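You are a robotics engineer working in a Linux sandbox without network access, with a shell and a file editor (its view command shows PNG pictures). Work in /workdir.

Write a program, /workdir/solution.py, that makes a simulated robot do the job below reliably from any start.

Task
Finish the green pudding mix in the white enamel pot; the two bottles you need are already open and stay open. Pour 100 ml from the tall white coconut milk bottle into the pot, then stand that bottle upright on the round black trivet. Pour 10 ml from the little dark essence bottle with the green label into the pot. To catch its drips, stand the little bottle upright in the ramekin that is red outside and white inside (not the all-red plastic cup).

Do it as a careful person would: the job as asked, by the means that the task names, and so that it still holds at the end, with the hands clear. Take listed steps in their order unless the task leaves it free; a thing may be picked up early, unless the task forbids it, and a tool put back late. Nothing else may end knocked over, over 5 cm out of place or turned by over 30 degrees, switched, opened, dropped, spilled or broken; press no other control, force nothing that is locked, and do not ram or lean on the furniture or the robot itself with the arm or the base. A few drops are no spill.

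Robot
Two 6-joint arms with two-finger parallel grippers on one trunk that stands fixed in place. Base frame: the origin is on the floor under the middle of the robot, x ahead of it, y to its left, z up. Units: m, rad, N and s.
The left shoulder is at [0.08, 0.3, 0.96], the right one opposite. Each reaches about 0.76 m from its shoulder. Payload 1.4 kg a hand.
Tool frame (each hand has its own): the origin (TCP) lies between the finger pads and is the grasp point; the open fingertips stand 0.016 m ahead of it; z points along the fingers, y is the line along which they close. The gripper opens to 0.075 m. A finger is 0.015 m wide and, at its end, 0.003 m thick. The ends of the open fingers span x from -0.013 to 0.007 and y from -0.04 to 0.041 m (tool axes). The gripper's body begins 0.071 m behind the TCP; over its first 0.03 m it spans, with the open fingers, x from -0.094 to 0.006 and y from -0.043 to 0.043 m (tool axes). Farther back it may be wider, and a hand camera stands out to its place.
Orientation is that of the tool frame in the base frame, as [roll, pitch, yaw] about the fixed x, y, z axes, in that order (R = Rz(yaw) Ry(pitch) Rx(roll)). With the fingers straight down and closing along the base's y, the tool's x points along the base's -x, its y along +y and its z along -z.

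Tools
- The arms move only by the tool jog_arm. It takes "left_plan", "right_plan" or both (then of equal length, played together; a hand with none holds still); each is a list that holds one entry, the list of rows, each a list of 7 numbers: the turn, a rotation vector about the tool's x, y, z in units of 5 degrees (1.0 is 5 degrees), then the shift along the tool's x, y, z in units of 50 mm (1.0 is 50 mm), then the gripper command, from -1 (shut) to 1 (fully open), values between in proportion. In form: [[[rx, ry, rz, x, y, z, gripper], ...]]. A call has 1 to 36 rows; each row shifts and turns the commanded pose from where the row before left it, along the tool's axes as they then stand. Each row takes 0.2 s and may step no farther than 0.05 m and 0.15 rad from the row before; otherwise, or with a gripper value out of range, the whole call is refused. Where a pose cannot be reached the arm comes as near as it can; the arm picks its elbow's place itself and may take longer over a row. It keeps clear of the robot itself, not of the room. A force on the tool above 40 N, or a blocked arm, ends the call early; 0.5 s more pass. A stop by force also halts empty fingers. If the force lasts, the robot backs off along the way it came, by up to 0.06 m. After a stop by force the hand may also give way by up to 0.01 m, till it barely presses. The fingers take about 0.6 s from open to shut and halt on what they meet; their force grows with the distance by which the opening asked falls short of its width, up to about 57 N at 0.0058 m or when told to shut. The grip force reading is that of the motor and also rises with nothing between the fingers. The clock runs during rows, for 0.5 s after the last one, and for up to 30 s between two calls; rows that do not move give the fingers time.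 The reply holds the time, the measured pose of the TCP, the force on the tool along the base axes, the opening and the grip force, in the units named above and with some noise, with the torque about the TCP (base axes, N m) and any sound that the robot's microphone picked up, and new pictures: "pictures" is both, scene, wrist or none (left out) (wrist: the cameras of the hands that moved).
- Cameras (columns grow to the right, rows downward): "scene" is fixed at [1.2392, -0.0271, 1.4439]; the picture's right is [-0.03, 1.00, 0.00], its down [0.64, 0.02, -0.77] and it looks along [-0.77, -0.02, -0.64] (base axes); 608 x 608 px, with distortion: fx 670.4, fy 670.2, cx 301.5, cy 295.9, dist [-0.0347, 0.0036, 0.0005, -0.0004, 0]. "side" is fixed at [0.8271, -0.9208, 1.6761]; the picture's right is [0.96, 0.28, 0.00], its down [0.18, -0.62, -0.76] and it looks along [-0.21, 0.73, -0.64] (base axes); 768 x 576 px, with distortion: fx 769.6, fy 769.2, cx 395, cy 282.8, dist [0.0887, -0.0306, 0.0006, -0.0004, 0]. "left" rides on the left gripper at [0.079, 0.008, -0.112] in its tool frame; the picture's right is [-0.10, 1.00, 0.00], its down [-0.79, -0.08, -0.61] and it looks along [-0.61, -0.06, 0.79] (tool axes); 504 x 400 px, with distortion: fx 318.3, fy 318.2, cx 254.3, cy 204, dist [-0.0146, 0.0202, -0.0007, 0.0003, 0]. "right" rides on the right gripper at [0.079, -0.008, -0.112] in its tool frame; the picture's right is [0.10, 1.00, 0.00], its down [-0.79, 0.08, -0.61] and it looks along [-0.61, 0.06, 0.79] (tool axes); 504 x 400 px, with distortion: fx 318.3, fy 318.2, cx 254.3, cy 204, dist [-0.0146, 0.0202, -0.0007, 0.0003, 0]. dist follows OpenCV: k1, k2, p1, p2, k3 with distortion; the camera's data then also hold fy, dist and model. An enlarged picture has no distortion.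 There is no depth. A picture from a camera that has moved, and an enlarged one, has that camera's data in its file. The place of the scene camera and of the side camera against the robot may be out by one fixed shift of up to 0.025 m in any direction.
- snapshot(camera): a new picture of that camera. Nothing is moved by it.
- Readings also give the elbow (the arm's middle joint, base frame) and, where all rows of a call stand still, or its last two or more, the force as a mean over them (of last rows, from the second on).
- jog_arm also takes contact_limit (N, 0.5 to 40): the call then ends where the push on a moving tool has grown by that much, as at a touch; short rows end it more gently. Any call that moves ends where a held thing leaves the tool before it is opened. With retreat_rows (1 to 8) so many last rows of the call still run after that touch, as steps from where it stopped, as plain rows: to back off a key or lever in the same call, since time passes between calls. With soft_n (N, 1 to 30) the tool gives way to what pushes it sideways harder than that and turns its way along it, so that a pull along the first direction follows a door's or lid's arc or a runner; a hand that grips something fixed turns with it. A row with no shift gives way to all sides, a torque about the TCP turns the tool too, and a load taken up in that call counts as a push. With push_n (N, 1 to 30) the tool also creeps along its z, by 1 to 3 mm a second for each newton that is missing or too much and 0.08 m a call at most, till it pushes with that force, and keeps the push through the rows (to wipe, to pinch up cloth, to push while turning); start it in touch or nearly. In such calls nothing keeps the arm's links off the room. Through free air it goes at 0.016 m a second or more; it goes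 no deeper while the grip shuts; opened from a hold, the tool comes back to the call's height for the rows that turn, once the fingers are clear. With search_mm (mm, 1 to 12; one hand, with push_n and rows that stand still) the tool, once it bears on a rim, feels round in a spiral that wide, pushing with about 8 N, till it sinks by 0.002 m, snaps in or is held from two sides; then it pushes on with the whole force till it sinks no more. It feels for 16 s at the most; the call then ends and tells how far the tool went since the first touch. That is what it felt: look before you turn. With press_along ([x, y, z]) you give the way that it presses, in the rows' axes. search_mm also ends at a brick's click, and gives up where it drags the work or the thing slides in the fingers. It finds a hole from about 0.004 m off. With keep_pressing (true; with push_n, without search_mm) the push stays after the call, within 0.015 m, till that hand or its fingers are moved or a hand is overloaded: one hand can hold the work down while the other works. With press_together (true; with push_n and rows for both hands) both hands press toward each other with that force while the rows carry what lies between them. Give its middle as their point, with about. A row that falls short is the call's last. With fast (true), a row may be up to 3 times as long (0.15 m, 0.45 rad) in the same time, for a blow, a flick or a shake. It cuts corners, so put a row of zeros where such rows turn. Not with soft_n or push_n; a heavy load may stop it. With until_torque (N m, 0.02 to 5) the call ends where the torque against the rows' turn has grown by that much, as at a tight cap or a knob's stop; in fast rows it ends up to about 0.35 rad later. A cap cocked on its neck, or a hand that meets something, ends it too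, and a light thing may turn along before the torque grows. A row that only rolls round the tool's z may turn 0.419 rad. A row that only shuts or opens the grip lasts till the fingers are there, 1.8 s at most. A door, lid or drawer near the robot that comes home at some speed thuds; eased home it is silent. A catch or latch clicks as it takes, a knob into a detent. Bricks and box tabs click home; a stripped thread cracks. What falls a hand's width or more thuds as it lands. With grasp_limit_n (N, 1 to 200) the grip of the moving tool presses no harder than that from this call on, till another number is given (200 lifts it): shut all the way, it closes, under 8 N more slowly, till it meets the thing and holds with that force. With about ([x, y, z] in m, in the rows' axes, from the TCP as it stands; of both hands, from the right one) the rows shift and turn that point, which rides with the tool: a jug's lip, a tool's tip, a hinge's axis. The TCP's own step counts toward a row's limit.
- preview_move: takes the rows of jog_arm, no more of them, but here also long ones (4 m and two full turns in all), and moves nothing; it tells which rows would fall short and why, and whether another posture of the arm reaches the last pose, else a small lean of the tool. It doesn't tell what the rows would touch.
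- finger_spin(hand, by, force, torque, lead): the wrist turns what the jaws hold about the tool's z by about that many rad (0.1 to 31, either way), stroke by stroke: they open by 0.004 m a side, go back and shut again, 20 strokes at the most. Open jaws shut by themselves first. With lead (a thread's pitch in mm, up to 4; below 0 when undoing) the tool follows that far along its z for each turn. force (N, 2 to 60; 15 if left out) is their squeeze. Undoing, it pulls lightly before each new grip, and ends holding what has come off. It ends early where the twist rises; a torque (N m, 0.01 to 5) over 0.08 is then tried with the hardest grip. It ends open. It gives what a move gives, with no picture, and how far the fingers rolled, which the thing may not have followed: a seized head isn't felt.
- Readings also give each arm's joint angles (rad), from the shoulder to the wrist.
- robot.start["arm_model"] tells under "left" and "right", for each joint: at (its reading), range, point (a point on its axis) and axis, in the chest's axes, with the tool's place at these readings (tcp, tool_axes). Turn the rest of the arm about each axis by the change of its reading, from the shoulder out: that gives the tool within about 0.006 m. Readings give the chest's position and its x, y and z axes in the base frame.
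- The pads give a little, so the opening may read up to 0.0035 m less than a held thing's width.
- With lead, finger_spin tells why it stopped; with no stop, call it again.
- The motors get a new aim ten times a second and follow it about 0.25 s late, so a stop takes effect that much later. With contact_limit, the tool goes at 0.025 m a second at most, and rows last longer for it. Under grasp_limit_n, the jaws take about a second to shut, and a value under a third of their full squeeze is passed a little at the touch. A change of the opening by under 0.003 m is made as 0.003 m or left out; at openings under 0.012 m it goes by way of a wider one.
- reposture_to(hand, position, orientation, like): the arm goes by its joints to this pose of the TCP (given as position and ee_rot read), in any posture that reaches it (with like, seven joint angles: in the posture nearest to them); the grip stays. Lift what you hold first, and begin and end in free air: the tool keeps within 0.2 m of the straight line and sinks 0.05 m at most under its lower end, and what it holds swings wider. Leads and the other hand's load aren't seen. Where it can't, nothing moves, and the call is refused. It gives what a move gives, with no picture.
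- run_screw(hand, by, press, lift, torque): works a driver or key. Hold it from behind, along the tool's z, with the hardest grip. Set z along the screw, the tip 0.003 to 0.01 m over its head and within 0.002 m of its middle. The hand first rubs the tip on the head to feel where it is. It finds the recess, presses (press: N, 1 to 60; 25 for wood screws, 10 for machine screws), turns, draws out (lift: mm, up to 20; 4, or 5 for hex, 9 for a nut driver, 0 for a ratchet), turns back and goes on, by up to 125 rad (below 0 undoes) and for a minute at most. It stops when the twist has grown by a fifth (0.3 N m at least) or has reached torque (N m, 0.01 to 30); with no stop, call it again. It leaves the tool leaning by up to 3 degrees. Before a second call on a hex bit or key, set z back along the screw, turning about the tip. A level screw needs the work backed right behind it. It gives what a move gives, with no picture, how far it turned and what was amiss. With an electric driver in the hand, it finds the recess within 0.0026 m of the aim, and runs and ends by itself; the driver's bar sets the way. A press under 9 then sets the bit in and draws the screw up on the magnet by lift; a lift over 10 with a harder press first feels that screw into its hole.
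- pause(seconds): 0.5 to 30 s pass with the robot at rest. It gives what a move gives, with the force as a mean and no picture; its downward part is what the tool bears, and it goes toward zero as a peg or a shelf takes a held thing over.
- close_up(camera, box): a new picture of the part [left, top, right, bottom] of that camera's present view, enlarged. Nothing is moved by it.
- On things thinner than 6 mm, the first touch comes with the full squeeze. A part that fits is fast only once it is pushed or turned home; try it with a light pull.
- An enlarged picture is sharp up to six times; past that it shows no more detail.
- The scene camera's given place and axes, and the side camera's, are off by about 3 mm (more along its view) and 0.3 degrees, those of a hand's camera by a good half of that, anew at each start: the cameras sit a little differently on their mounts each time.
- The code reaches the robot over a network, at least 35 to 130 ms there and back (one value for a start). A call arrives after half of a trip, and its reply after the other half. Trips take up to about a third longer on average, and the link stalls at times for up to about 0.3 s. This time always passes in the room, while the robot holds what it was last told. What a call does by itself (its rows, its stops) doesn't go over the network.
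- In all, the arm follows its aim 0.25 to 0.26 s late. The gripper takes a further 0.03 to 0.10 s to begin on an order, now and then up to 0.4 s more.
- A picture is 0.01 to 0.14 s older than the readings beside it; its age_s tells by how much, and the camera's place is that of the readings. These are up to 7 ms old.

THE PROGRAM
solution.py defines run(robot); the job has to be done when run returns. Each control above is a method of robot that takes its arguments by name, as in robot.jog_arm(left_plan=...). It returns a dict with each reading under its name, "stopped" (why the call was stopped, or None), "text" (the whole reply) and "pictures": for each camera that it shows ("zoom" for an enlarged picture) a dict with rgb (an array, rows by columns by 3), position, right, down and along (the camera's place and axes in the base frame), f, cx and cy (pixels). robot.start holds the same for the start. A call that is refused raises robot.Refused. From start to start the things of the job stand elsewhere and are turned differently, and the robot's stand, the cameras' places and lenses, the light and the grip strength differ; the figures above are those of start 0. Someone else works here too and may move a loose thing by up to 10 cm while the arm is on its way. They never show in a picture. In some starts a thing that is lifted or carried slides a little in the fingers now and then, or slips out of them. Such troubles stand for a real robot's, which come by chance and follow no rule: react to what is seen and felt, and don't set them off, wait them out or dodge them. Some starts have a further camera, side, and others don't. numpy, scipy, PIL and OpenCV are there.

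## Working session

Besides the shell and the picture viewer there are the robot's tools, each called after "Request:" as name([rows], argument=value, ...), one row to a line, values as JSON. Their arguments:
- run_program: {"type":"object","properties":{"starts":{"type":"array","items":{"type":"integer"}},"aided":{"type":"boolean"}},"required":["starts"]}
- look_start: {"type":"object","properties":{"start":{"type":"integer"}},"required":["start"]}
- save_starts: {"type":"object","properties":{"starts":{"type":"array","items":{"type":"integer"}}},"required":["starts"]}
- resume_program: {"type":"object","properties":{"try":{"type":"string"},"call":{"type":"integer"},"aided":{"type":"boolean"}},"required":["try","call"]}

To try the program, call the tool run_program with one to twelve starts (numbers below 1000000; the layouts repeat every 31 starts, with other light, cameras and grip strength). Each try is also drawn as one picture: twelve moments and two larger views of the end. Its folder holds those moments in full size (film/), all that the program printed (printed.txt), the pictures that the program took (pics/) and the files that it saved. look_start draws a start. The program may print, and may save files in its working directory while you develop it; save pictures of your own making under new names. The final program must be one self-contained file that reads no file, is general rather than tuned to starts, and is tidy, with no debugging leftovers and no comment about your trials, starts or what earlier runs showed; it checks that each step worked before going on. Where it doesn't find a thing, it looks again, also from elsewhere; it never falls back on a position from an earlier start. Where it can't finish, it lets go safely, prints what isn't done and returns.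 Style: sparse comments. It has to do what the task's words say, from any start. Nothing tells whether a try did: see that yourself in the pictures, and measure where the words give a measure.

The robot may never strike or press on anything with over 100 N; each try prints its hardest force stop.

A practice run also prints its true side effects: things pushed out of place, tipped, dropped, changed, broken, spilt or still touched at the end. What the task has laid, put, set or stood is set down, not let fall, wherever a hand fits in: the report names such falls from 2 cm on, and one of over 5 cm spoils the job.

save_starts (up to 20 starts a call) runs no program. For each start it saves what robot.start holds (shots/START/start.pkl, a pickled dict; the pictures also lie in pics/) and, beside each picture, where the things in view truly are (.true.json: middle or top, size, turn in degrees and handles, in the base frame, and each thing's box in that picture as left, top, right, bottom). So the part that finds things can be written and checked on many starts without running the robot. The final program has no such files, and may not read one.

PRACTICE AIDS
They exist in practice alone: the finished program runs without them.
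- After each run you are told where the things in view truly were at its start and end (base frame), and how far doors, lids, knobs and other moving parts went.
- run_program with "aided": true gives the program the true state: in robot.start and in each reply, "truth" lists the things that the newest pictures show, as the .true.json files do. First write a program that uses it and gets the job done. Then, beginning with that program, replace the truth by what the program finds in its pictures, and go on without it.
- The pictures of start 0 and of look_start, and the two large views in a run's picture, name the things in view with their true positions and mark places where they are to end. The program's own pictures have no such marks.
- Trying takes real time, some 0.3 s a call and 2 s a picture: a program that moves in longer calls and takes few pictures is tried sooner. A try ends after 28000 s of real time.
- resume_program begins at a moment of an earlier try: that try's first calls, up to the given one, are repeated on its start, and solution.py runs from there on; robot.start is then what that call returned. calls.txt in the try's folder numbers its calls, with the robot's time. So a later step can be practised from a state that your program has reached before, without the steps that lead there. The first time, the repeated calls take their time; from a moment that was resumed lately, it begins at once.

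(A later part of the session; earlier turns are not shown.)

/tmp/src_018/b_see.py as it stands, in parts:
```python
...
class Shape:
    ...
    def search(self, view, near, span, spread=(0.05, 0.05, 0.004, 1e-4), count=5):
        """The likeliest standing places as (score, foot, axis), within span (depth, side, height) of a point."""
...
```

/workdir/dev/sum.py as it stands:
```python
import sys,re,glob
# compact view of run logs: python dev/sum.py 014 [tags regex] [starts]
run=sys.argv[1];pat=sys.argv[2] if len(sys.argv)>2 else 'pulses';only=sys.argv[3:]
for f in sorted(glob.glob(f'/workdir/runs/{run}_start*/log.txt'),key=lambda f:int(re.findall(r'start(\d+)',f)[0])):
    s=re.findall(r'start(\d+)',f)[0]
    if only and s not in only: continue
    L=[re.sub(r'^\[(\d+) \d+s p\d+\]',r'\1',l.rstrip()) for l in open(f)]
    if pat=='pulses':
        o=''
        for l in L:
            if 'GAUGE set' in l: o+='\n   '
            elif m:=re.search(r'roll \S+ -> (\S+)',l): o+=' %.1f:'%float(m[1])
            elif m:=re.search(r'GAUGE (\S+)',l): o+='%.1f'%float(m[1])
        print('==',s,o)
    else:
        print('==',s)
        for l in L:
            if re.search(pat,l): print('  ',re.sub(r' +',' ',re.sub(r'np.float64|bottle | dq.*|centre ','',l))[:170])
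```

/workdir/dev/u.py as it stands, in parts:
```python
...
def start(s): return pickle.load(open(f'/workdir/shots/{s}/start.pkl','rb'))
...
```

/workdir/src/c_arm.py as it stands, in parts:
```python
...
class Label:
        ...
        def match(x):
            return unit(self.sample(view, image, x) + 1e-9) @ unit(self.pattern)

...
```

Request:
run_program(starts=[31,32,33,34,35,36,37,38,39,40,41,42], aided=true)

```text
start 31: the program ran to its end; ended at 309 s after 254 calls; force stops 0; side effects: none; picture: runs/026_start31/film.png
truly, at the start (base frame, m): coconut milk bottle middle [0.706, -0.119, 0.859], turned -64.0 degrees; enamel pot middle [0.722, 0.099, 0.806], turned -45.0 degrees; trivet top [0.63, -0.282, 0.778], turned 121.0 degrees; pandan essence bottle middle [0.375, 0.162, 0.805], turned 10.0 degrees; ramekin middle [0.477, -0.008, 0.783], turned -29.0 degrees; fluted pudding mould middle [0.423, 0.338, 0.795], turned -45.0 degrees; gas knob middle [0.224, 0.421, 0.807], turned to 0.0 degrees (shut 0.0, open 170.0); cartridge cover middle [0.347, 0.533, 0.842], turned to -0.0 degrees (shut 0.0, open 120.0); cartridge lock middle [0.366, 0.525, 0.798], slid to 0.0 (shut 0.0, open 0.01); banana slice middle [0.567, 0.448, 0.768], turned -167.0 degrees; trivet middle [0.63, -0.282, 0.769], turned 121.0 degrees; lid middle [0.622, 0.297, 0.767], turned -45.0 degrees; banana slice middle [0.547, 0.477, 0.768], turned -150.0 degrees; banana slice middle [0.601, 0.439, 0.768], turned -178.0 degrees; banana slice middle [0.58, 0.482, 0.768], turned -141.0 degrees; banana slice middle [0.55, 0.512, 0.768], turned 125.0 degrees
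truly, at the end (base frame, m): coconut milk bottle middle [0.628, -0.276, 0.877], turned -73.0 degrees; enamel pot middle [0.722, 0.099, 0.806], turned -45.0 degrees; pandan essence bottle middle [0.477, 0.0, 0.813], turned -9.0 degrees; ramekin middle [0.477, -0.008, 0.783], turned -29.0 degrees; cartridge cover middle [0.347, 0.533, 0.842], turned to -0.0 degrees (shut 0.0, open 120.0); gas knob middle [0.224, 0.421, 0.807], turned to 0.0 degrees (shut 0.0, open 170.0); cartridge lock middle [0.366, 0.525, 0.798], slid to 0.0 (shut 0.0, open 0.01); table gas stove middle [0.233, 0.608, 0.816], turned -45.0 degrees; fluted pudding mould middle [0.423, 0.338, 0.795], turned -45.0 degrees; banana slice middle [0.547, 0.477, 0.768], turned -150.0 degrees; banana slice middle [0.55, 0.512, 0.768], turned 125.0 degrees; banana slice middle [0.567, 0.448, 0.768], turned -167.0 degrees; banana slice middle [0.575, 0.536, 0.768], turned 68.0 degrees; banana slice middle [0.58, 0.482, 0.768], turned -141.0 degrees; plate for the banana slices middle [0.596, 0.49, 0.77], turned -45.0 degrees; banana slice middle [0.598, 0.508, 0.768], turned 111.0 degrees
truly, parts that move: gas knob turns from 0 (shut) to 170 (open) degrees: 0 at the start, 0 to 0 on the way, 0 at the end; cartridge cover turns from 0 (shut) to 120 (open) degrees: -0 at the start, -0 to -0 on the way, -0 at the end; cartridge lock slides from 0 (shut) to 10 (open) mm: 0 at the start, 0 to 0 on the way, 0 at the end; agar box flap turns from 0 (shut) to 150 (open) degrees: -0 at the start, -0 to -0 on the way, -0 at the end
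poured [98.4, 9.8] stood 2 t 307.0 pics 186

start 32: the program ran to its end; ended at 286 s after 233 calls; force stops 0; side effects: none; picture: runs/026_start32/film.png
truly, at the start (base frame, m): coconut milk bottle middle [0.721, -0.028, 0.859], turned -45.0 degrees; enamel pot middle [0.655, 0.188, 0.806], turned -59.0 degrees; trivet top [0.655, -0.216, 0.778], turned -127.0 degrees; pandan essence bottle middle [0.337, 0.264, 0.805], turned 165.0 degrees; ramekin middle [0.373, 0.137, 0.783], turned -1.0 degrees; fluted pudding mould middle [0.387, 0.444, 0.795], turned -45.0 degrees; lid middle [0.587, 0.403, 0.767], turned -45.0 degrees; trivet middle [0.655, -0.216, 0.769], turned -127.0 degrees; gas knob middle [0.189, 0.527, 0.807], turned to 0.0 degrees (shut 0.0, open 170.0); banana slice middle [0.565, 0.545, 0.768], turned -178.0 degrees; cartridge lock middle [0.331, 0.631, 0.798], slid to 0.0 (shut 0.0, open 0.01); banana slice middle [0.597, 0.56, 0.768], turned 141.0 degrees; cartridge cover middle [0.312, 0.64, 0.842], turned to -0.0 degrees (shut 0.0, open 120.0); banana slice middle [0.575, 0.586, 0.768], turned -117.0 degrees; plate for the banana slices middle [0.561, 0.596, 0.77], turned -45.0 degrees; gas cartridge middle [0.295, 0.634, 0.807], turned -45.0 degrees
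truly, at the end (base frame, m): coconut milk bottle middle [0.657, -0.215, 0.877], turned -64.0 degrees; enamel pot middle [0.655, 0.188, 0.806], turned -59.0 degrees; pandan essence bottle middle [0.374, 0.143, 0.813], turned 156.0 degrees; ramekin middle [0.373, 0.137, 0.783], turned -1.0 degrees; cartridge cover middle [0.312, 0.64, 0.842], turned to -0.0 degrees (shut 0.0, open 120.0); gas knob middle [0.189, 0.527, 0.807], turned to 0.0 degrees (shut 0.0, open 170.0); fluted pudding mould middle [0.387, 0.444, 0.795], turned -45.0 degrees; gas cartridge middle [0.295, 0.634, 0.807], turned -45.0 degrees; cartridge lock middle [0.331, 0.631, 0.798], slid to 0.0 (shut 0.0, open 0.01); table gas stove middle [0.198, 0.714, 0.816], turned -45.0 degrees; banana slice middle [0.511, 0.583, 0.768], turned -150.0 degrees; banana slice middle [0.531, 0.554, 0.768], turned -167.0 degrees; banana slice middle [0.515, 0.618, 0.768], turned 125.0 degrees; banana slice middle [0.544, 0.588, 0.768], turned -141.0 degrees; banana slice middle [0.565, 0.545, 0.768], turned -178.0 degrees; banana slice middle [0.539, 0.642, 0.768], turned 68.0 degrees
truly, parts that move: gas knob turns from 0 (shut) to 170 (open) degrees: 0 at the start, 0 to 0 on the way, 0 at the end; cartridge lock slides from 0 (shut) to 10 (open) mm: 0 at the start, 0 to 0 on the way, 0 at the end; cartridge cover turns from 0 (shut) to 120 (open) degrees: -0 at the start, -0 to -0 on the way, -0 at the end; agar box flap turns from 0 (shut) to 150 (open) degrees: -0 at the start, -0 to -0 on the way, -0 at the end
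poured [99.4, 9.9] stood 2 t 283.6 pics 165

start 33: the program ran to its end; ended at 300 s after 241 calls; force stops 0; side effects: none; picture: runs/026_start33/film.png
truly, at the start (base frame, m): coconut milk bottle middle [0.757, -0.064, 0.859], turned -45.0 degrees; enamel pot middle [0.678, 0.172, 0.806], turned -34.0 degrees; trivet top [0.581, -0.134, 0.778], turned 150.0 degrees; pandan essence bottle middle [0.362, 0.086, 0.805], turned 113.0 degrees; ramekin middle [0.389, -0.035, 0.783], turned 59.0 degrees; fluted pudding mould middle [0.423, 0.409, 0.795], turned -45.0 degrees; lid middle [0.622, 0.368, 0.767], turned -45.0 degrees; trivet middle [0.581, -0.134, 0.769], turned 150.0 degrees; gas knob middle [0.224, 0.492, 0.807], turned to 0.0 degrees (shut 0.0, open 170.0); banana slice middle [0.567, 0.519, 0.768], turned -167.0 degrees; cartridge lock middle [0.366, 0.596, 0.798], slid to 0.0 (shut 0.0, open 0.01); cartridge cover middle [0.347, 0.604, 0.842], turned to -0.0 degrees (shut 0.0, open 120.0); banana slice middle [0.601, 0.51, 0.768], turned -178.0 degrees; gas cartridge middle [0.33, 0.599, 0.807], turned -45.0 degrees; banana slice middle [0.58, 0.553, 0.768], turned -141.0 degrees; banana slice middle [0.632, 0.525, 0.768], turned 141.0 degrees
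truly, at the end (base frame, m): coconut milk bottle middle [0.583, -0.135, 0.877], turned -47.0 degrees; enamel pot middle [0.678, 0.172, 0.806], turned -34.0 degrees; trivet top [0.581, -0.134, 0.778], turned 150.0 degrees; pandan essence bottle middle [0.392, -0.042, 0.813], turned 107.0 degrees; ramekin middle [0.389, -0.035, 0.783], turned 59.0 degrees; cartridge cover middle [0.347, 0.604, 0.842], turned to -0.0 degrees (shut 0.0, open 120.0); gas knob middle [0.224, 0.492, 0.807], turned to 0.0 degrees (shut 0.0, open 170.0); gas cartridge middle [0.33, 0.599, 0.807], turned -45.0 degrees; cartridge lock middle [0.366, 0.596, 0.798], slid to 0.0 (shut 0.0, open 0.01); fluted pudding mould middle [0.423, 0.409, 0.795], turned -45.0 degrees; table gas stove middle [0.233, 0.679, 0.816], turned -45.0 degrees; banana slice middle [0.547, 0.548, 0.768], turned -150.0 degrees; banana slice middle [0.55, 0.582, 0.768], turned 125.0 degrees; banana slice middle [0.567, 0.519, 0.768], turned -167.0 degrees; banana slice middle [0.58, 0.553, 0.768], turned -141.0 degrees; banana slice middle [0.575, 0.607, 0.768], turned 68.0 degrees
truly, parts that move: gas knob turns from 0 (shut) to 170 (open) degrees: 0 at the start, 0 to 0 on the way, 0 at the end; cartridge lock slides from 0 (shut) to 10 (open) mm: 0 at the start, 0 to 0 on the way, 0 at the end; cartridge cover turns from 0 (shut) to 120 (open) degrees: -0 at the start, -0 to -0 on the way, -0 at the end; agar box flap turns from 0 (shut) to 150 (open) degrees: -0 at the start, -0 to -0 on the way, -0 at the end
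poured [98.1, 10.3] stood 2 t 298.1 pics 168

start 34: the program ran to its end; ended at 680 s after 586 calls; force stops 0; side effects: none; picture: runs/026_start34/film.png
truly, at the start (base frame, m): coconut milk bottle middle [0.721, -0.099, 0.859], turned -45.0 degrees; enamel pot middle [0.631, 0.112, 0.806], turned 40.0 degrees; trivet top [0.559, -0.22, 0.778], turned 54.0 degrees; pandan essence bottle middle [0.39, 0.093, 0.805], turned 65.0 degrees; ramekin middle [0.322, -0.011, 0.783], turned 69.0 degrees; fluted pudding mould middle [0.387, 0.373, 0.795], turned -45.0 degrees; trivet middle [0.559, -0.22, 0.769], turned 54.0 degrees; lid middle [0.587, 0.332, 0.767], turned -45.0 degrees; banana slice middle [0.531, 0.484, 0.768], turned -167.0 degrees; banana slice middle [0.511, 0.512, 0.768], turned -150.0 degrees; banana slice middle [0.565, 0.475, 0.768], turned -178.0 degrees; gas knob middle [0.189, 0.456, 0.807], turned to 0.0 degrees (shut 0.0, open 170.0); cartridge lock middle [0.331, 0.56, 0.798], slid to 0.0 (shut 0.0, open 0.01); cartridge cover middle [0.312, 0.569, 0.842], turned to -0.0 degrees (shut 0.0, open 120.0); banana slice middle [0.544, 0.518, 0.768], turned -141.0 degrees; banana slice middle [0.515, 0.547, 0.768], turned 125.0 degrees
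truly, at the end (base frame, m): coconut milk bottle middle [0.561, -0.217, 0.877], turned -36.0 degrees; enamel pot middle [0.631, 0.112, 0.806], turned 40.0 degrees; trivet top [0.559, -0.22, 0.778], turned 54.0 degrees; pandan essence bottle middle [0.323, -0.016, 0.813], turned 48.0 degrees; ramekin middle [0.322, -0.011, 0.783], turned 69.0 degrees; cartridge cover middle [0.312, 0.569, 0.842], turned to -0.0 degrees (shut 0.0, open 120.0); gas knob middle [0.189, 0.456, 0.807], turned to 0.0 degrees (shut 0.0, open 170.0); cartridge lock middle [0.331, 0.56, 0.798], slid to 0.0 (shut 0.0, open 0.01); fluted pudding mould middle [0.387, 0.373, 0.795], turned -45.0 degrees; table gas stove middle [0.198, 0.643, 0.816], turned -45.0 degrees; banana slice middle [0.511, 0.512, 0.768], turned -150.0 degrees; banana slice middle [0.515, 0.547, 0.768], turned 125.0 degrees; banana slice middle [0.531, 0.484, 0.768], turned -167.0 degrees; banana slice middle [0.544, 0.518, 0.768], turned -141.0 degrees; banana slice middle [0.539, 0.572, 0.768], turned 68.0 degrees; plate for the banana slices middle [0.561, 0.525, 0.77], turned -45.0 degrees
truly, parts that move: gas knob turns from 0 (shut) to 170 (open) degrees: 0 at the start, 0 to 0 on the way, 0 at the end; cartridge lock slides from 0 (shut) to 10 (open) mm: 0 at the start, 0 to 0 on the way, 0 at the end; cartridge cover turns from 0 (shut) to 120 (open) degrees: -0 at the start, -0 to -0 on the way, -0 at the end; agar box flap turns from 0 (shut) to 150 (open) degrees: -0 at the start, -0 to -0 on the way, -0 at the end
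poured [103.4, 9.8] stood 2 t 677.4 pics 438

start 35: the program ran to its end; ended at 287 s after 263 calls; force stops 0; side effects: none; picture: runs/026_start35/film.png
truly, at the start (base frame, m): coconut milk bottle middle [0.649, 0.023, 0.859], turned 47.0 degrees; enamel pot middle [0.722, 0.17, 0.806], turned -45.0 degrees; trivet top [0.636, -0.214, 0.778], turned 39.0 degrees; pandan essence bottle middle [0.385, 0.114, 0.805], turned 153.0 degrees; ramekin middle [0.476, -0.011, 0.783], turned -136.0 degrees; fluted pudding mould middle [0.423, 0.409, 0.795], turned -45.0 degrees; lid middle [0.622, 0.368, 0.767], turned -45.0 degrees; gas knob middle [0.224, 0.492, 0.807], turned to 0.0 degrees (shut 0.0, open 170.0); trivet middle [0.636, -0.214, 0.769], turned 39.0 degrees; banana slice middle [0.567, 0.519, 0.768], turned -167.0 degrees; cartridge lock middle [0.366, 0.596, 0.798], slid to 0.0 (shut 0.0, open 0.01); cartridge cover middle [0.347, 0.604, 0.842], turned to -0.0 degrees (shut 0.0, open 120.0); banana slice middle [0.547, 0.548, 0.768], turned -150.0 degrees; banana slice middle [0.601, 0.51, 0.768], turned -178.0 degrees; banana slice middle [0.58, 0.553, 0.768], turned -141.0 degrees; banana slice middle [0.55, 0.582, 0.768], turned 125.0 degrees
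truly, at the end (base frame, m): coconut milk bottle middle [0.637, -0.209, 0.877], turned 15.0 degrees; enamel pot middle [0.722, 0.17, 0.806], turned -45.0 degrees; trivet top [0.636, -0.214, 0.778], turned 39.0 degrees; pandan essence bottle middle [0.476, -0.011, 0.813], turned 147.0 degrees; ramekin middle [0.476, -0.011, 0.783], turned -136.0 degrees; cartridge cover middle [0.347, 0.604, 0.842], turned to -0.0 degrees (shut 0.0, open 120.0); gas knob middle [0.224, 0.492, 0.807], turned to 0.0 degrees (shut 0.0, open 170.0); cartridge lock middle [0.366, 0.596, 0.798], slid to 0.0 (shut 0.0, open 0.01); fluted pudding mould middle [0.423, 0.409, 0.795], turned -45.0 degrees; table gas stove middle [0.233, 0.679, 0.816], turned -45.0 degrees; banana slice middle [0.547, 0.548, 0.768], turned -150.0 degrees; banana slice middle [0.55, 0.582, 0.768], turned 125.0 degrees; banana slice middle [0.567, 0.519, 0.768], turned -167.0 degrees; banana slice middle [0.58, 0.553, 0.768], turned -141.0 degrees; banana slice middle [0.575, 0.607, 0.768], turned 68.0 degrees; banana slice middle [0.601, 0.51, 0.768], turned -178.0 degrees
truly, parts that move: gas knob turns from 0 (shut) to 170 (open) degrees: 0 at the start, 0 to 0 on the way, 0 at the end; cartridge lock slides from 0 (shut) to 10 (open) mm: 0 at the start, 0 to 0 on the way, 0 at the end; cartridge cover turns from 0 (shut) to 120 (open) degrees: -0 at the start, -0 to -0 on the way, -0 at the end; agar box flap turns from 0 (shut) to 150 (open) degrees: -0 at the start, -0 to -0 on the way, -0 at the end
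poured [100.7, 9.8] stood 2 t 284.6 pics 197

start 36: the program ran to its end; ended at 320 s after 234 calls; force stops 0; side effects: none; picture: runs/026_start36/film.png
truly, at the start (base frame, m): coconut milk bottle middle [0.721, -0.028, 0.859], turned -45.0 degrees; enamel pot middle [0.665, 0.132, 0.806], turned 46.0 degrees; trivet top [0.557, -0.102, 0.778], turned -46.0 degrees; pandan essence bottle middle [0.358, 0.208, 0.805], turned -146.0 degrees; ramekin middle [0.383, -0.011, 0.783], turned -124.0 degrees; fluted pudding mould middle [0.387, 0.444, 0.795], turned -45.0 degrees; lid middle [0.587, 0.403, 0.767], turned -45.0 degrees; trivet middle [0.557, -0.102, 0.769], turned -46.0 degrees; banana slice middle [0.531, 0.554, 0.768], turned -167.0 degrees; gas knob middle [0.189, 0.527, 0.807], turned to 0.0 degrees (shut 0.0, open 170.0); banana slice middle [0.565, 0.545, 0.768], turned -178.0 degrees; banana slice middle [0.511, 0.583, 0.768], turned -150.0 degrees; banana slice middle [0.544, 0.588, 0.768], turned -141.0 degrees; cartridge lock middle [0.331, 0.631, 0.798], slid to 0.0 (shut 0.0, open 0.01); banana slice middle [0.597, 0.56, 0.768], turned 141.0 degrees; cartridge cover middle [0.312, 0.64, 0.842], turned to -0.0 degrees (shut 0.0, open 120.0)
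truly, at the end (base frame, m): coconut milk bottle middle [0.558, -0.101, 0.877], turned -47.0 degrees; enamel pot middle [0.665, 0.132, 0.806], turned 46.0 degrees; pandan essence bottle middle [0.382, -0.002, 0.813], turned -163.0 degrees; ramekin middle [0.383, -0.011, 0.783], turned -124.0 degrees; cartridge cover middle [0.312, 0.64, 0.842], turned to -0.0 degrees (shut 0.0, open 120.0); gas knob middle [0.189, 0.527, 0.807], turned to 0.0 degrees (shut 0.0, open 170.0); fluted pudding mould middle [0.387, 0.444, 0.795], turned -45.0 degrees; cartridge lock middle [0.331, 0.631, 0.798], slid to 0.0 (shut 0.0, open 0.01); table gas stove middle [0.198, 0.714, 0.816], turned -45.0 degrees; banana slice middle [0.511, 0.583, 0.768], turned -150.0 degrees; banana slice middle [0.531, 0.554, 0.768], turned -167.0 degrees; banana slice middle [0.515, 0.618, 0.768], turned 125.0 degrees; banana slice middle [0.544, 0.588, 0.768], turned -141.0 degrees; banana slice middle [0.565, 0.545, 0.768], turned -178.0 degrees; banana slice middle [0.539, 0.642, 0.768], turned 68.0 degrees; plate for the banana slices middle [0.561, 0.596, 0.77], turned -45.0 degrees
truly, parts that move: gas knob turns from 0 (shut) to 170 (open) degrees: 0 at the start, 0 to 0 on the way, 0 at the end; cartridge lock slides from 0 (shut) to 10 (open) mm: 0 at the start, 0 to 0 on the way, 0 at the end; cartridge cover turns from 0 (shut) to 120 (open) degrees: -0 at the start, -0 to -0 on the way, -0 at the end; agar box flap turns from 0 (shut) to 150 (open) degrees: -0 at the start, -0 to -0 on the way, -0 at the end
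poured [98.1, 9.8] stood 2 t 316.6 pics 163

start 37: the program ran to its end; ended at 293 s after 255 calls; force stops 0; side effects: none; picture: runs/026_start37/film.png
truly, at the start (base frame, m): coconut milk bottle middle [0.721, -0.099, 0.859], turned -45.0 degrees; enamel pot middle [0.687, 0.134, 0.806], turned -45.0 degrees; trivet top [0.656, -0.252, 0.778], turned -35.0 degrees; pandan essence bottle middle [0.34, 0.112, 0.805], turned 140.0 degrees; ramekin middle [0.484, -0.035, 0.783], turned -41.0 degrees; fluted pudding mould middle [0.387, 0.373, 0.795], turned -45.0 degrees; lid middle [0.587, 0.332, 0.767], turned -45.0 degrees; banana slice middle [0.531, 0.484, 0.768], turned -167.0 degrees; gas knob middle [0.189, 0.456, 0.807], turned to 0.0 degrees (shut 0.0, open 170.0); banana slice middle [0.511, 0.512, 0.768], turned -150.0 degrees; banana slice middle [0.565, 0.475, 0.768], turned -178.0 degrees; cartridge lock middle [0.331, 0.56, 0.798], slid to 0.0 (shut 0.0, open 0.01); cartridge cover middle [0.312, 0.569, 0.842], turned to -0.0 degrees (shut 0.0, open 120.0); trivet middle [0.656, -0.252, 0.769], turned -35.0 degrees; banana slice middle [0.544, 0.518, 0.768], turned -141.0 degrees; banana slice middle [0.515, 0.547, 0.768], turned 125.0 degrees
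truly, at the end (base frame, m): coconut milk bottle middle [0.661, -0.249, 0.877], turned -58.0 degrees; enamel pot middle [0.687, 0.134, 0.806], turned -45.0 degrees; trivet top [0.656, -0.252, 0.778], turned -35.0 degrees; pandan essence bottle middle [0.483, -0.042, 0.813], turned 151.0 degrees; ramekin middle [0.484, -0.035, 0.783], turned -41.0 degrees; cartridge cover middle [0.312, 0.569, 0.842], turned to -0.0 degrees (shut 0.0, open 120.0); gas knob middle [0.189, 0.456, 0.807], turned to 0.0 degrees (shut 0.0, open 170.0); cartridge lock middle [0.331, 0.56, 0.798], slid to 0.0 (shut 0.0, open 0.01); table gas stove middle [0.198, 0.643, 0.816], turned -45.0 degrees; fluted pudding mould middle [0.387, 0.373, 0.795], turned -45.0 degrees; banana slice middle [0.511, 0.512, 0.768], turned -150.0 degrees; banana slice middle [0.515, 0.547, 0.768], turned 125.0 degrees; banana slice middle [0.531, 0.484, 0.768], turned -167.0 degrees; banana slice middle [0.544, 0.518, 0.768], turned -141.0 degrees; banana slice middle [0.539, 0.572, 0.768], turned 68.0 degrees; plate for the banana slices middle [0.561, 0.525, 0.77], turned -45.0 degrees
truly, parts that move: gas knob turns from 0 (shut) to 170 (open) degrees: 0 at the start, 0 to 0 on the way, 0 at the end; cartridge lock slides from 0 (shut) to 10 (open) mm: 0 at the start, 0 to 0 on the way, 0 at the end; cartridge cover turns from 0 (shut) to 120 (open) degrees: -0 at the start, -0 to -0 on the way, -0 at the end; agar box flap turns from 0 (shut) to 150 (open) degrees: -0 at the start, -0 to -0 on the way, -0 at the end
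poured [98.0, 9.6] stood 2 t 290.6 pics 188

start 38: the program ran to its end; ended at 276 s after 248 calls; force stops 0; side effects: none; picture: runs/026_start38/film.png
truly, at the start (base frame, m): coconut milk bottle middle [0.59, -0.23, 0.859], turned -90.0 degrees; enamel pot middle [0.702, -0.028, 0.806], turned -96.0 degrees; trivet top [0.406, -0.107, 0.778], turned 103.0 degrees; pandan essence bottle middle [0.475, 0.27, 0.805], turned 43.0 degrees; ramekin middle [0.347, 0.12, 0.783], turned 3.0 degrees; trivet middle [0.406, -0.107, 0.769], turned 103.0 degrees; ladle middle [0.625, -0.417, 0.802], turned -101.0 degrees; fluted pudding mould middle [0.688, 0.34, 0.795], turned -90.0 degrees; gas knob middle [0.606, 0.539, 0.807], turned to 0.0 degrees (shut 0.0, open 170.0); lid middle [0.73, -0.25, 0.768], turned -90.0 degrees; spoon middle [0.72, -0.4, 0.769], turned -90.0 degrees; lid middle [0.8, 0.17, 0.767], turned -90.0 degrees; cartridge cover middle [0.773, 0.532, 0.842], turned to -0.0 degrees (shut 0.0, open 120.0)
truly, at the end (base frame, m): coconut milk bottle middle [0.407, -0.107, 0.877], turned -61.0 degrees; enamel pot middle [0.702, -0.028, 0.806], turned -96.0 degrees; trivet top [0.406, -0.107, 0.778], turned 103.0 degrees; pandan essence bottle middle [0.345, 0.117, 0.813], turned -6.0 degrees; ramekin middle [0.347, 0.12, 0.783], turned 3.0 degrees; gas knob middle [0.606, 0.539, 0.807], turned to 0.0 degrees (shut 0.0, open 170.0); ladle middle [0.625, -0.417, 0.802], turned -101.0 degrees
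truly, parts that move: gas knob turns from 0 (shut) to 170 (open) degrees: 0 at the start, 0 to 0 on the way, 0 at the end; cartridge cover turns from 0 (shut) to 120 (open) degrees: -0 at the start, -0 to -0 on the way, -0 at the end; agar box flap turns from 0 (shut) to 150 (open) degrees: -0 at the start, -0 to -0 on the way, -0 at the end; cartridge lock slides from 0 (shut) to 10 (open) mm: 0 at the start, 0 to 0 on the way, 0 at the end
poured [98.5, 10.5] stood 2 t 273.8 pics 182

start 39: the program ran to its end; ended at 181 s after 177 calls; force stops 0; side effects: pandan tipped; spilled 11 ml or g; pandan was dropped, not set down; something was spilt; picture: runs/026_start39/film.png
truly, at the start (base frame, m): coconut milk bottle middle [0.721, -0.099, 0.859], turned -45.0 degrees; enamel pot middle [0.687, 0.134, 0.806], turned -45.0 degrees; trivet top [0.52, -0.157, 0.778], turned -127.0 degrees; pandan essence bottle middle [0.349, 0.111, 0.805], turned -93.0 degrees; ramekin middle [0.441, 0.035, 0.783], turned 109.0 degrees; fluted pudding mould middle [0.387, 0.373, 0.795], turned -45.0 degrees; trivet middle [0.52, -0.157, 0.769], turned -127.0 degrees; lid middle [0.587, 0.332, 0.767], turned -45.0 degrees; banana slice middle [0.531, 0.484, 0.768], turned -167.0 degrees; banana slice middle [0.511, 0.512, 0.768], turned -150.0 degrees; banana slice middle [0.565, 0.475, 0.768], turned -178.0 degrees; gas knob middle [0.189, 0.456, 0.807], turned to 0.0 degrees (shut 0.0, open 170.0); cartridge lock middle [0.331, 0.56, 0.798], slid to 0.0 (shut 0.0, open 0.01); cartridge cover middle [0.312, 0.569, 0.842], turned to -0.0 degrees (shut 0.0, open 120.0); banana slice middle [0.544, 0.518, 0.768], turned -141.0 degrees; banana slice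 middle [0.515, 0.547, 0.768], turned 125.0 degrees
truly, at the end (base frame, m): coconut milk bottle middle [0.52, -0.154, 0.877], turned -48.0 degrees; enamel pot middle [0.687, 0.134, 0.806], turned -45.0 degrees; pandan essence bottle middle [0.495, 0.15, 0.778], turned 5.0 degrees; ramekin middle [0.441, 0.035, 0.783], turned 109.0 degrees; cartridge cover middle [0.312, 0.569, 0.842], turned to -0.0 degrees (shut 0.0, open 120.0); gas knob middle [0.189, 0.456, 0.807], turned to 0.0 degrees (shut 0.0, open 170.0); cartridge lock middle [0.331, 0.56, 0.798], slid to 0.0 (shut 0.0, open 0.01); fluted pudding mould middle [0.387, 0.373, 0.795], turned -45.0 degrees; table gas stove middle [0.198, 0.643, 0.816], turned -45.0 degrees; banana slice middle [0.511, 0.512, 0.768], turned -150.0 degrees; banana slice middle [0.515, 0.547, 0.768], turned 125.0 degrees; banana slice middle [0.531, 0.484, 0.768], turned -167.0 degrees; banana slice middle [0.544, 0.518, 0.768], turned -141.0 degrees; banana slice middle [0.539, 0.572, 0.768], turned 68.0 degrees; plate for the banana slices middle [0.561, 0.525, 0.77], turned -45.0 degrees; banana slice middle [0.565, 0.475, 0.768], turned -178.0 degrees
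truly, parts that move: gas knob turns from 0 (shut) to 170 (open) degrees: 0 at the start, 0 to 0 on the way, 0 at the end; cartridge lock slides from 0 (shut) to 10 (open) mm: 0 at the start, 0 to 0 on the way, 0 at the end; cartridge cover turns from 0 (shut) to 120 (open) degrees: -0 at the start, -0 to -0 on the way, -0 at the end; agar box flap turns from 0 (shut) to 150 (open) degrees: -0 at the start, -0 to -0 on the way, -0 at the end
Stopped: no arm can get at the essence bottle
Not done: about 0 ml were poured from the essence bottle, for 10
Not done: the essence bottle is not seen standing at the ramekin
poured [98.4, 0.0] stood 1 t 178.1 pics 134

start 40: the program ran to its end; ended at 290 s after 253 calls; force stops 0; side effects: none; picture: runs/026_start40/film.png
truly, at the start (base frame, m): coconut milk bottle middle [0.686, -0.064, 0.859], turned -45.0 degrees; enamel pot middle [0.652, 0.17, 0.806], turned -45.0 degrees; trivet top [0.636, -0.263, 0.778], turned -32.0 degrees; pandan essence bottle middle [0.446, 0.11, 0.805], turned -99.0 degrees; ramekin middle [0.366, -0.013, 0.783], turned -2.0 degrees; fluted pudding mould middle [0.352, 0.409, 0.795], turned -45.0 degrees; lid middle [0.552, 0.368, 0.767], turned -45.0 degrees; trivet middle [0.636, -0.263, 0.769], turned -32.0 degrees; banana slice middle [0.496, 0.519, 0.768], turned -167.0 degrees; banana slice middle [0.53, 0.51, 0.768], turned -178.0 degrees; banana slice middle [0.476, 0.548, 0.768], turned -150.0 degrees; banana slice middle [0.509, 0.553, 0.768], turned -141.0 degrees; banana slice middle [0.561, 0.525, 0.768], turned 141.0 degrees; banana slice middle [0.54, 0.55, 0.768], turned -117.0 degrees; plate for the banana slices middle [0.525, 0.561,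 0.77], turned -45.0 degrees; banana slice middle [0.479, 0.582, 0.768], turned 125.0 degrees
truly, at the end (base frame, m): coconut milk bottle middle [0.638, -0.26, 0.877], turned -66.0 degrees; enamel pot middle [0.652, 0.17, 0.806], turned -45.0 degrees; trivet top [0.636, -0.263, 0.778], turned -32.0 degrees; pandan essence bottle middle [0.368, -0.018, 0.813], turned -122.0 degrees; ramekin middle [0.366, -0.013, 0.783], turned -2.0 degrees; cartridge cover middle [0.276, 0.604, 0.842], turned to -0.0 degrees (shut 0.0, open 120.0); gas knob middle [0.154, 0.492, 0.807], turned to 0.0 degrees (shut 0.0, open 170.0); cartridge lock middle [0.296, 0.596, 0.798], slid to 0.0 (shut 0.0, open 0.01); fluted pudding mould middle [0.352, 0.409, 0.795], turned -45.0 degrees; banana slice middle [0.476, 0.548, 0.768], turned -150.0 degrees; table gas stove middle [0.163, 0.679, 0.816], turned -45.0 degrees; banana slice middle [0.496, 0.519, 0.768], turned -167.0 degrees; banana slice middle [0.479, 0.582, 0.768], turned 125.0 degrees; banana slice middle [0.509, 0.553, 0.768], turned -141.0 degrees; banana slice middle [0.53, 0.51, 0.768], turned -178.0 degrees; banana slice middle [0.504, 0.607, 0.768], turned 68.0 degrees
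truly, parts that move: cartridge cover turns from 0 (shut) to 120 (open) degrees: -0 at the start, -0 to -0 on the way, -0 at the end; gas knob turns from 0 (shut) to 170 (open) degrees: 0 at the start, 0 to 0 on the way, 0 at the end; cartridge lock slides from 0 (shut) to 10 (open) mm: 0 at the start, 0 to 0 on the way, 0 at the end; agar box flap turns from 0 (shut) to 150 (open) degrees: -0 at the start, -0 to -0 on the way, -0 at the end; agar box flap turns from 0 (shut) to 150 (open) degrees: -0 at the start, -0 to -0 on the way, -0 at the end; agar box flap turns from 0 (shut) to 150 (open) degrees: 110 at the start, 110 to 110 on the way, 110 at the end
poured [99.4, 9.5] stood 2 t 287.4 pics 184

start 41: the program ran to its end; ended at 405 s after 334 calls; force stops 0; side effects: none; picture: runs/026_start41/film.png
truly, at the start (base frame, m): coconut milk bottle middle [0.757, -0.064, 0.859], turned -45.0 degrees; enamel pot middle [0.722, 0.17, 0.806], turned -45.0 degrees; trivet top [0.698, -0.285, 0.778], turned 157.0 degrees; pandan essence bottle middle [0.455, 0.103, 0.805], turned -160.0 degrees; ramekin middle [0.552, 0.035, 0.783], turned -177.0 degrees; fluted pudding mould middle [0.423, 0.409, 0.795], turned -45.0 degrees; lid middle [0.622, 0.368, 0.767], turned -45.0 degrees; gas knob middle [0.224, 0.492, 0.807], turned to 0.0 degrees (shut 0.0, open 170.0); banana slice middle [0.567, 0.519, 0.768], turned -167.0 degrees; cartridge lock middle [0.366, 0.596, 0.798], slid to 0.0 (shut 0.0, open 0.01); cartridge cover middle [0.347, 0.604, 0.842], turned to -0.0 degrees (shut 0.0, open 120.0); banana slice middle [0.547, 0.548, 0.768], turned -150.0 degrees; banana slice middle [0.601, 0.51, 0.768], turned -178.0 degrees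; trivet middle [0.698, -0.285, 0.769], turned 157.0 degrees; banana slice middle [0.58, 0.553, 0.768], turned -141.0 degrees; banana slice middle [0.55, 0.582, 0.768], turned 125.0 degrees
truly, at the end (base frame, m): coconut milk bottle middle [0.701, -0.287, 0.877], turned -66.0 degrees; enamel pot middle [0.722, 0.17, 0.806], turned -45.0 degrees; trivet top [0.698, -0.285, 0.778], turned 157.0 degrees; pandan essence bottle middle [0.557, 0.033, 0.813], turned -162.0 degrees; ramekin middle [0.552, 0.035, 0.783], turned -177.0 degrees; gas knob middle [0.224, 0.492, 0.807], turned to 0.0 degrees (shut 0.0, open 170.0); cartridge cover middle [0.347, 0.604, 0.842], turned to -0.0 degrees (shut 0.0, open 120.0); cartridge lock middle [0.366, 0.596, 0.798], slid to 0.0 (shut 0.0, open 0.01); fluted pudding mould middle [0.423, 0.409, 0.795], turned -45.0 degrees; table gas stove middle [0.233, 0.679, 0.816], turned -45.0 degrees; banana slice middle [0.547, 0.548, 0.768], turned -150.0 degrees; banana slice middle [0.55, 0.582, 0.768], turned 125.0 degrees; banana slice middle [0.567, 0.519, 0.768], turned -167.0 degrees; banana slice middle [0.58, 0.553, 0.768], turned -141.0 degrees; banana slice middle [0.575, 0.607, 0.768], turned 68.0 degrees; banana slice middle [0.601, 0.51, 0.768], turned -178.0 degrees
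truly, parts that move: gas knob turns from 0 (shut) to 170 (open) degrees: 0 at the start, 0 to 0 on the way, 0 at the end; cartridge lock slides from 0 (shut) to 10 (open) mm: 0 at the start, 0 to 0 on the way, 0 at the end; cartridge cover turns from 0 (shut) to 120 (open) degrees: -0 at the start, -0 to -0 on the way, -0 at the end; agar box flap turns from 0 (shut) to 150 (open) degrees: -0 at the start, -0 to -0 on the way, -0 at the end
poured [99.1, 9.7] stood 2 t 401.2 pics 235

start 42: the program ran to its end; ended at 282 s after 264 calls; force stops 0; side effects: none; picture: runs/026_start42/film.png
truly, at the start (base frame, m): coconut milk bottle middle [0.766, -0.093, 0.859], turned -51.0 degrees; enamel pot middle [0.758, 0.134, 0.806], turned -45.0 degrees; trivet top [0.654, -0.213, 0.778], turned 34.0 degrees; pandan essence bottle middle [0.549, 0.064, 0.805], turned -9.0 degrees; ramekin middle [0.441, -0.006, 0.783], turned 127.0 degrees; fluted pudding mould middle [0.458, 0.373, 0.795], turned -45.0 degrees; cartridge cover middle [0.382, 0.569, 0.842], turned to -0.0 degrees (shut 0.0, open 120.0); cartridge lock middle [0.402, 0.56, 0.798], slid to 0.0 (shut 0.0, open 0.01); lid middle [0.658, 0.332, 0.767], turned -45.0 degrees; trivet middle [0.654, -0.213, 0.769], turned 34.0 degrees; banana slice middle [0.602, 0.484, 0.768], turned -167.0 degrees; banana slice middle [0.582, 0.512, 0.768], turned -150.0 degrees; banana slice middle [0.636, 0.475, 0.768], turned -178.0 degrees; banana slice middle [0.615, 0.518, 0.768], turned -141.0 degrees; banana slice middle [0.585, 0.547, 0.768], turned 125.0 degrees; plate for the banana slices middle [0.631, 0.525, 0.77], turned -45.0 degrees
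truly, at the end (base frame, m): coconut milk bottle middle [0.654, -0.21, 0.877], turned -38.0 degrees; enamel pot middle [0.758, 0.134, 0.806], turned -45.0 degrees; trivet top [0.654, -0.213, 0.778], turned 34.0 degrees; pandan essence bottle middle [0.444, -0.003, 0.813], turned -23.0 degrees; ramekin middle [0.441, -0.006, 0.783], turned 127.0 degrees; gas knob middle [0.26, 0.456, 0.807], turned to 0.0 degrees (shut 0.0, open 170.0); cartridge cover middle [0.382, 0.569, 0.842], turned to -0.0 degrees (shut 0.0, open 120.0); cartridge lock middle [0.402, 0.56, 0.798], slid to 0.0 (shut 0.0, open 0.01); table gas stove middle [0.269, 0.643, 0.816], turned -45.0 degrees; fluted pudding mould middle [0.458, 0.373, 0.795], turned -45.0 degrees; banana slice middle [0.582, 0.512, 0.768], turned -150.0 degrees; banana slice middle [0.585, 0.547, 0.768], turned 125.0 degrees; banana slice middle [0.602, 0.484, 0.768], turned -167.0 degrees; banana slice middle [0.615, 0.518, 0.768], turned -141.0 degrees; banana slice middle [0.61, 0.572, 0.768], turned 68.0 degrees; banana slice middle [0.636, 0.475, 0.768], turned -178.0 degrees
truly, parts that move: cartridge cover turns from 0 (shut) to 120 (open) degrees: -0 at the start, -0 to -0 on the way, -0 at the end; cartridge lock slides from 0 (shut) to 10 (open) mm: 0 at the start, 0 to 0 on the way, 0 at the end; gas knob turns from 0 (shut) to 170 (open) degrees: 0 at the start, 0 to 0 on the way, 0 at the end; agar box flap turns from 0 (shut) to 150 (open) degrees: -0 at the start, -0 to -0 on the way, -0 at the end
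poured [100.0, 9.5] stood 2 t 279.0 pics 195
```

```bash
cd /workdir; python dev/sum.py 026 '.' 39 | awk '/choose/{n++} n>=2' | grep -v "cand \|inspect\|window" | head -42 | cut -c1-165
```

```text
   131 choose left 34.0
   132 follow l {} lag 2.4 p [0.297 0.17 0.915] err [-0.2 0.2 -2.1]
   134 find pot True [0.699 0.123 0.76 ] err [-5. 6.5 0. ] handle 140.0 135.0
   134 find milk True [ 0.518 -0.151 0.778] err [-2.3 3.2 0. ]
   134 find ramekin True [0.433 0.041 0.76 ] err [-8.2 6.5 0. ]
   134 find trivet True [ 0.516 -0.151 0.76 ] err [-4. 6.5 0. ]
   134 find mould True [0.381 0.38 0.76 ] err [-5.6 6.9 0. ]
   134 find essence True [0.344 0.117 0.76 ] err [-5. 5.9 0. ]
   135 look essence True score 0.57 tool [ 45.4 -6.2 168.5] err [-3.1 0.9 -2. ] bias [-1.3 -0.3 1.1]
   135 align essence [-3.1 0.9 -2. ]
   136 follow l {'pace': 0.7} lag 4.1 p [0.319 0.144 0.835] err [ 1.4 -0.7 1.3]
   137 look essence True score 0.48 tool [39.7 2.5 82.9] err [ 2.3 0.5 -4.3] bias [-2. -0.5 0.7]
   138 follow l {'pace': 0.7} lag 2.9 p [0.346 0.116 0.806] err [-0.5 -0.6 -0.3]
   139 look essence True score 0.52 tool [37.5 -1.8 34. ] err [ 1.1 -1.8 -4.2] bias [-1.5 -0.6 1.2]
   139 align essence [ 1.1 -1.8 -4.2]
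   140 follow l {'pace': 0.4} lag 4.5 p [0.346 0.114 0.806] err [ 0.3 -0.2 -0.4]
   141 opening 0.0 0.0334
   142 grasp True ((34.0), array([46.4, 6.8]))
   143 held grasp essence err(tool) [-10.4 -2.4 -10. ] tilt 1 0.1 w 0.0334
   144 follow l {'pace': 0.3, 'mass': 0.08} lag 10.2 p [0.328 0.124 0.89 ] err [ 0.1 -1. -0.6]
   145 track esse True [-0.6 -0.1 0.6 -0.5 0.8] match 0.98
   145 weigh 0.070 [-5.1 -7.6 1.5 2.8 -4.3 -5.1]
   146 held lifted essence err(tool) [-9.7 -3.8 -8.8] tilt 1 0.6 w 0.0334
   148 find pot True [0.705 0.116 0.76 ] err [ 1. -1.2 0. ] handle 140.0 135.0
   148 pour plan [ 0.369 0.875 1.231 -0.075 1.948 -1.039] cost 0.33 hidden 0.14 mouth [ -9.1 22.2 188.7]
   149 !! stopped in row 8 (left hand): the held thing left the tool; the commanded pose is now the measured one ['heard: thud']
   150 opening 0.075 0.0747
   151 follow l {'pace': 0.4} lag 2.9 p [0.486 0.145 0.995] err [0.2 3.1 2.3]
   152 follow l {} lag 7.2 p [0.458 0.154 1.033] err [-0.9 -0.2 -2.3]
   152 recovered left
   154 find ramekin True [0.439 0.034 0.76 ] err [-2.2 -1.2 0. ]
   160 find essence False [0.35 0.109 0.76 ] err [-144.9 -40.8 5. ]
   161 follow l {} lag 2.5 p [0.282 0.487 1.054] err [-0.2 0.3 3.6]
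   167 find essence False [0.35 0.109 0.76 ] err [-144.9 -40.8 5. ]
   175 find essence True [0.601 0.212 0.76 ] err [106.1 61.8 5. ]
   177 refine essence err [106.1 61.9 5. ]
```

```bash
cd /workdir && python dev/sum.py 026 '!!|PUT|recov|grasp (False|True)|set_down|stands|track.*False|GAUGE set|choose' 34 41 | cut -c1-110; python dev/sum.py 026 pulses 34 41
```

```text
== 34
   14 choose right 15.0
   29 grasp True ((14.7), array([114.2, 3.1]))
   47 GAUGE set 6
   128 set_down True droop 9.1
   132 stands True seen True true offset [ 2. 3. 18.] tilt 0
   138 choose left 34.0
   149 grasp True ((33.6), array([48., 6.]))
   167 GAUGE set 6
   270 set_down True droop -7.0
   270 PUT BACK
   276 choose left 34.0
   289 grasp True ((33.8), array([46.5, 7.4]))
   307 GAUGE set 6
   578 set_down True droop -7.1
   582 stands True seen True true offset [ 1. -5. 8.] tilt 0
   584 stands True seen True true offset [ 2. 3. 18.] tilt 0
   586 stands True seen True true offset [ 1. -5. 8.] tilt 0
== 41
   14 choose right 5.0
   26 grasp True ((5.2), array([113.2, 4.2]))
   44 GAUGE set 5
   118 set_down True droop -19.9
   122 stands True seen True true offset [ 3. -2. 18.] tilt 0
   128 choose left 34.0
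   139 grasp True ((34.2), array([45.8, 7.8]))
   157 GAUGE set 4
   178 set_down True droop 7.8
   178 PUT BACK
   184 choose left 34.0
   200 grasp True ((34.6), array([42.8, 10.1]))
   218 GAUGE set 4
   322 set_down True droop 11.9
   328 stands True seen True true offset [ 5. -2. 8.] tilt 0
   330 stands True seen True true offset [ 3. -2. 18.] tilt 0
   334 stands True seen True true offset [ 5. -2. 8.] tilt 0
== 34 
    82.1:4.9 84.3:40.1 86.1:75.6 86.3:78.7 86.5:89.2 86.5:91.2 87.2:103.3
    79.3:0.0 81.4:-0.0 83.8:0.0 86.0:2.6 88.2:7.1 89.1:7.8 89.7:8.8 87.7:8.9 88.5:8.8 89.0:8.9
    81.9:0.1 82.4:0.0 83.1:0.0 83.6:0.1 84.1:0.0 84.3:-0.0 84.7:0.0 84.9:0.0 85.6:0.0 86.2:-0.0 86.6:0.0 87.3:0.0 87.6:0.1 88.5:0.0 88.9:0.3 89.2:0.2 87.3:0.3 85.5:0.2 85.9:0.2 86.0:0.3 86.6:0.3 87.0:0.3 87.5:0.2 87.7:0.3 88.4:0.3 88.3:0.2 89.0:0.2 89.3:0.9
== 41 
    81.6:-0.1 85.2:14.9 87.4:46.6 89.2:80.1 89.3:93.5 89.2:96.7 89.2:99.1
    79.4:0.1
    79.0:-0.0 81.4:-0.0 83.5:-0.1 85.8:-0.0 88.4:1.4 90.6:4.5 92.2:6.6 93.1:7.2 93.8:8.9 94.0:9.1 94.5:9.0 94.9:9.7
```

```bash
cd /workdir && cat > dev/s1.py <<'E'
import re,glob,sys,numpy as np
for run in sys.argv[1:]:
  for f in sorted(glob.glob(f'/workdir/runs/{run}_start*/log.txt'),key=lambda f:int(re.findall(r'start(\d+)',f)[0])):
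    o=[];last=np.zeros(5);ctx=''
    for l in open(f):
        n=re.match(r'\[(\d+) (\d+)s',l)
        if 'grasp True' in l: last=np.zeros(5);ctx='lift'
        elif 'pour plan' in l: ctx='carry'
        elif ' roll ' in l: ctx='pour'
        elif 'held poured' in l: ctx='back'
        elif 'left the tool' in l: o.append('OUT@%s(%s,row %s)'%(n[2],ctx,re.search(r'row (\d+)',l)[1]))
        elif m:=re.search(r'track (\w+) (\w+) \[(.*?)\]',l):
            x=np.array(m[3].split(),float);d=x-last;last=x
            if m[2]=='False' or abs(d[0])>2.5 or abs(d[1])>1.8 or abs(d[2])>1.8: o.append('%s@%s(%s %s%.0f° %.0f %.0f)'%(m[1][0],n[2],ctx,'LOST ' if m[2]=='False' else '',*d[:3]))
    if o: print(run,re.findall(r'start(\d+)',f)[0],*o)
E
python dev/s1.py 019 021 023 025 026; grep -n "" runs/026_start39/calls.txt | sed -n '144,151p' | cut -c1-250
```

```text
019 5 e@300(pour 3° 0 -1)
019 8 m@39(lift -2° 7 0) m@100(back -2° 7 1)
019 11 OUT@151(lift,row 9)
019 17 m@84(pour 5° 0 -0) e@179(carry 8° 10 -6) e@211(pour 3° 2 2) e@218(back -2° 2 -13)
019 18 OUT@152(lift,row 10) e@229(pour 4° 1 -1)
019 19 e@246(back -3° -0 1)
019 20 m@98(pour 3° -0 0) e@279(pour 4° 1 -1)
023 11 m@58(pour -1° 0 2)
025 21 e@157(carry 0° 3 -5) e@163(back -0° -4 6) e@165(back 2° 0 -2) e@297(back -3° 2 0)
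025 22 m@48(carry -2° 2 -0) OUT@155(lift,row 8) e@194(carry -5° 2 -1)
025 24 OUT@47(lift,row 9) e@207(pour 4° 3 -2)
026 31 m@129(back 0° 2 2) e@182(carry -0° -1 2)
026 34 m@93(pour 3° 1 -0) e@257(pour 4° -0 0) e@291(pour 7° -2 1) e@298(back -13° 3 -0) e@515(pour 4° -1 2) e@526(pour 4° -0 3) e@659(back -1° 2 -1)
026 39 OUT@167(carry,row 8)
026 40 m@115(back 1° 0 -2) e@159(lift 4° 7 -4) e@269(back 2° 6 0)
026 41 m@46(carry -2° 1 2) e@189(pour 12° 2 -5) e@197(back -12° -2 5) e@199(back -1° -1 2) e@245(carry 2° 0 2)
144:144 162.6 s jog_arm
145:145 163.3 s jog_arm
146:146 163.4 s snapshot
147:147 163.5 s snapshot
148:148 163.6 s snapshot
149:149 166.9 s jog_arm
150:150 168.7 s jog_arm
151:151 170.5 s jog_arm
```

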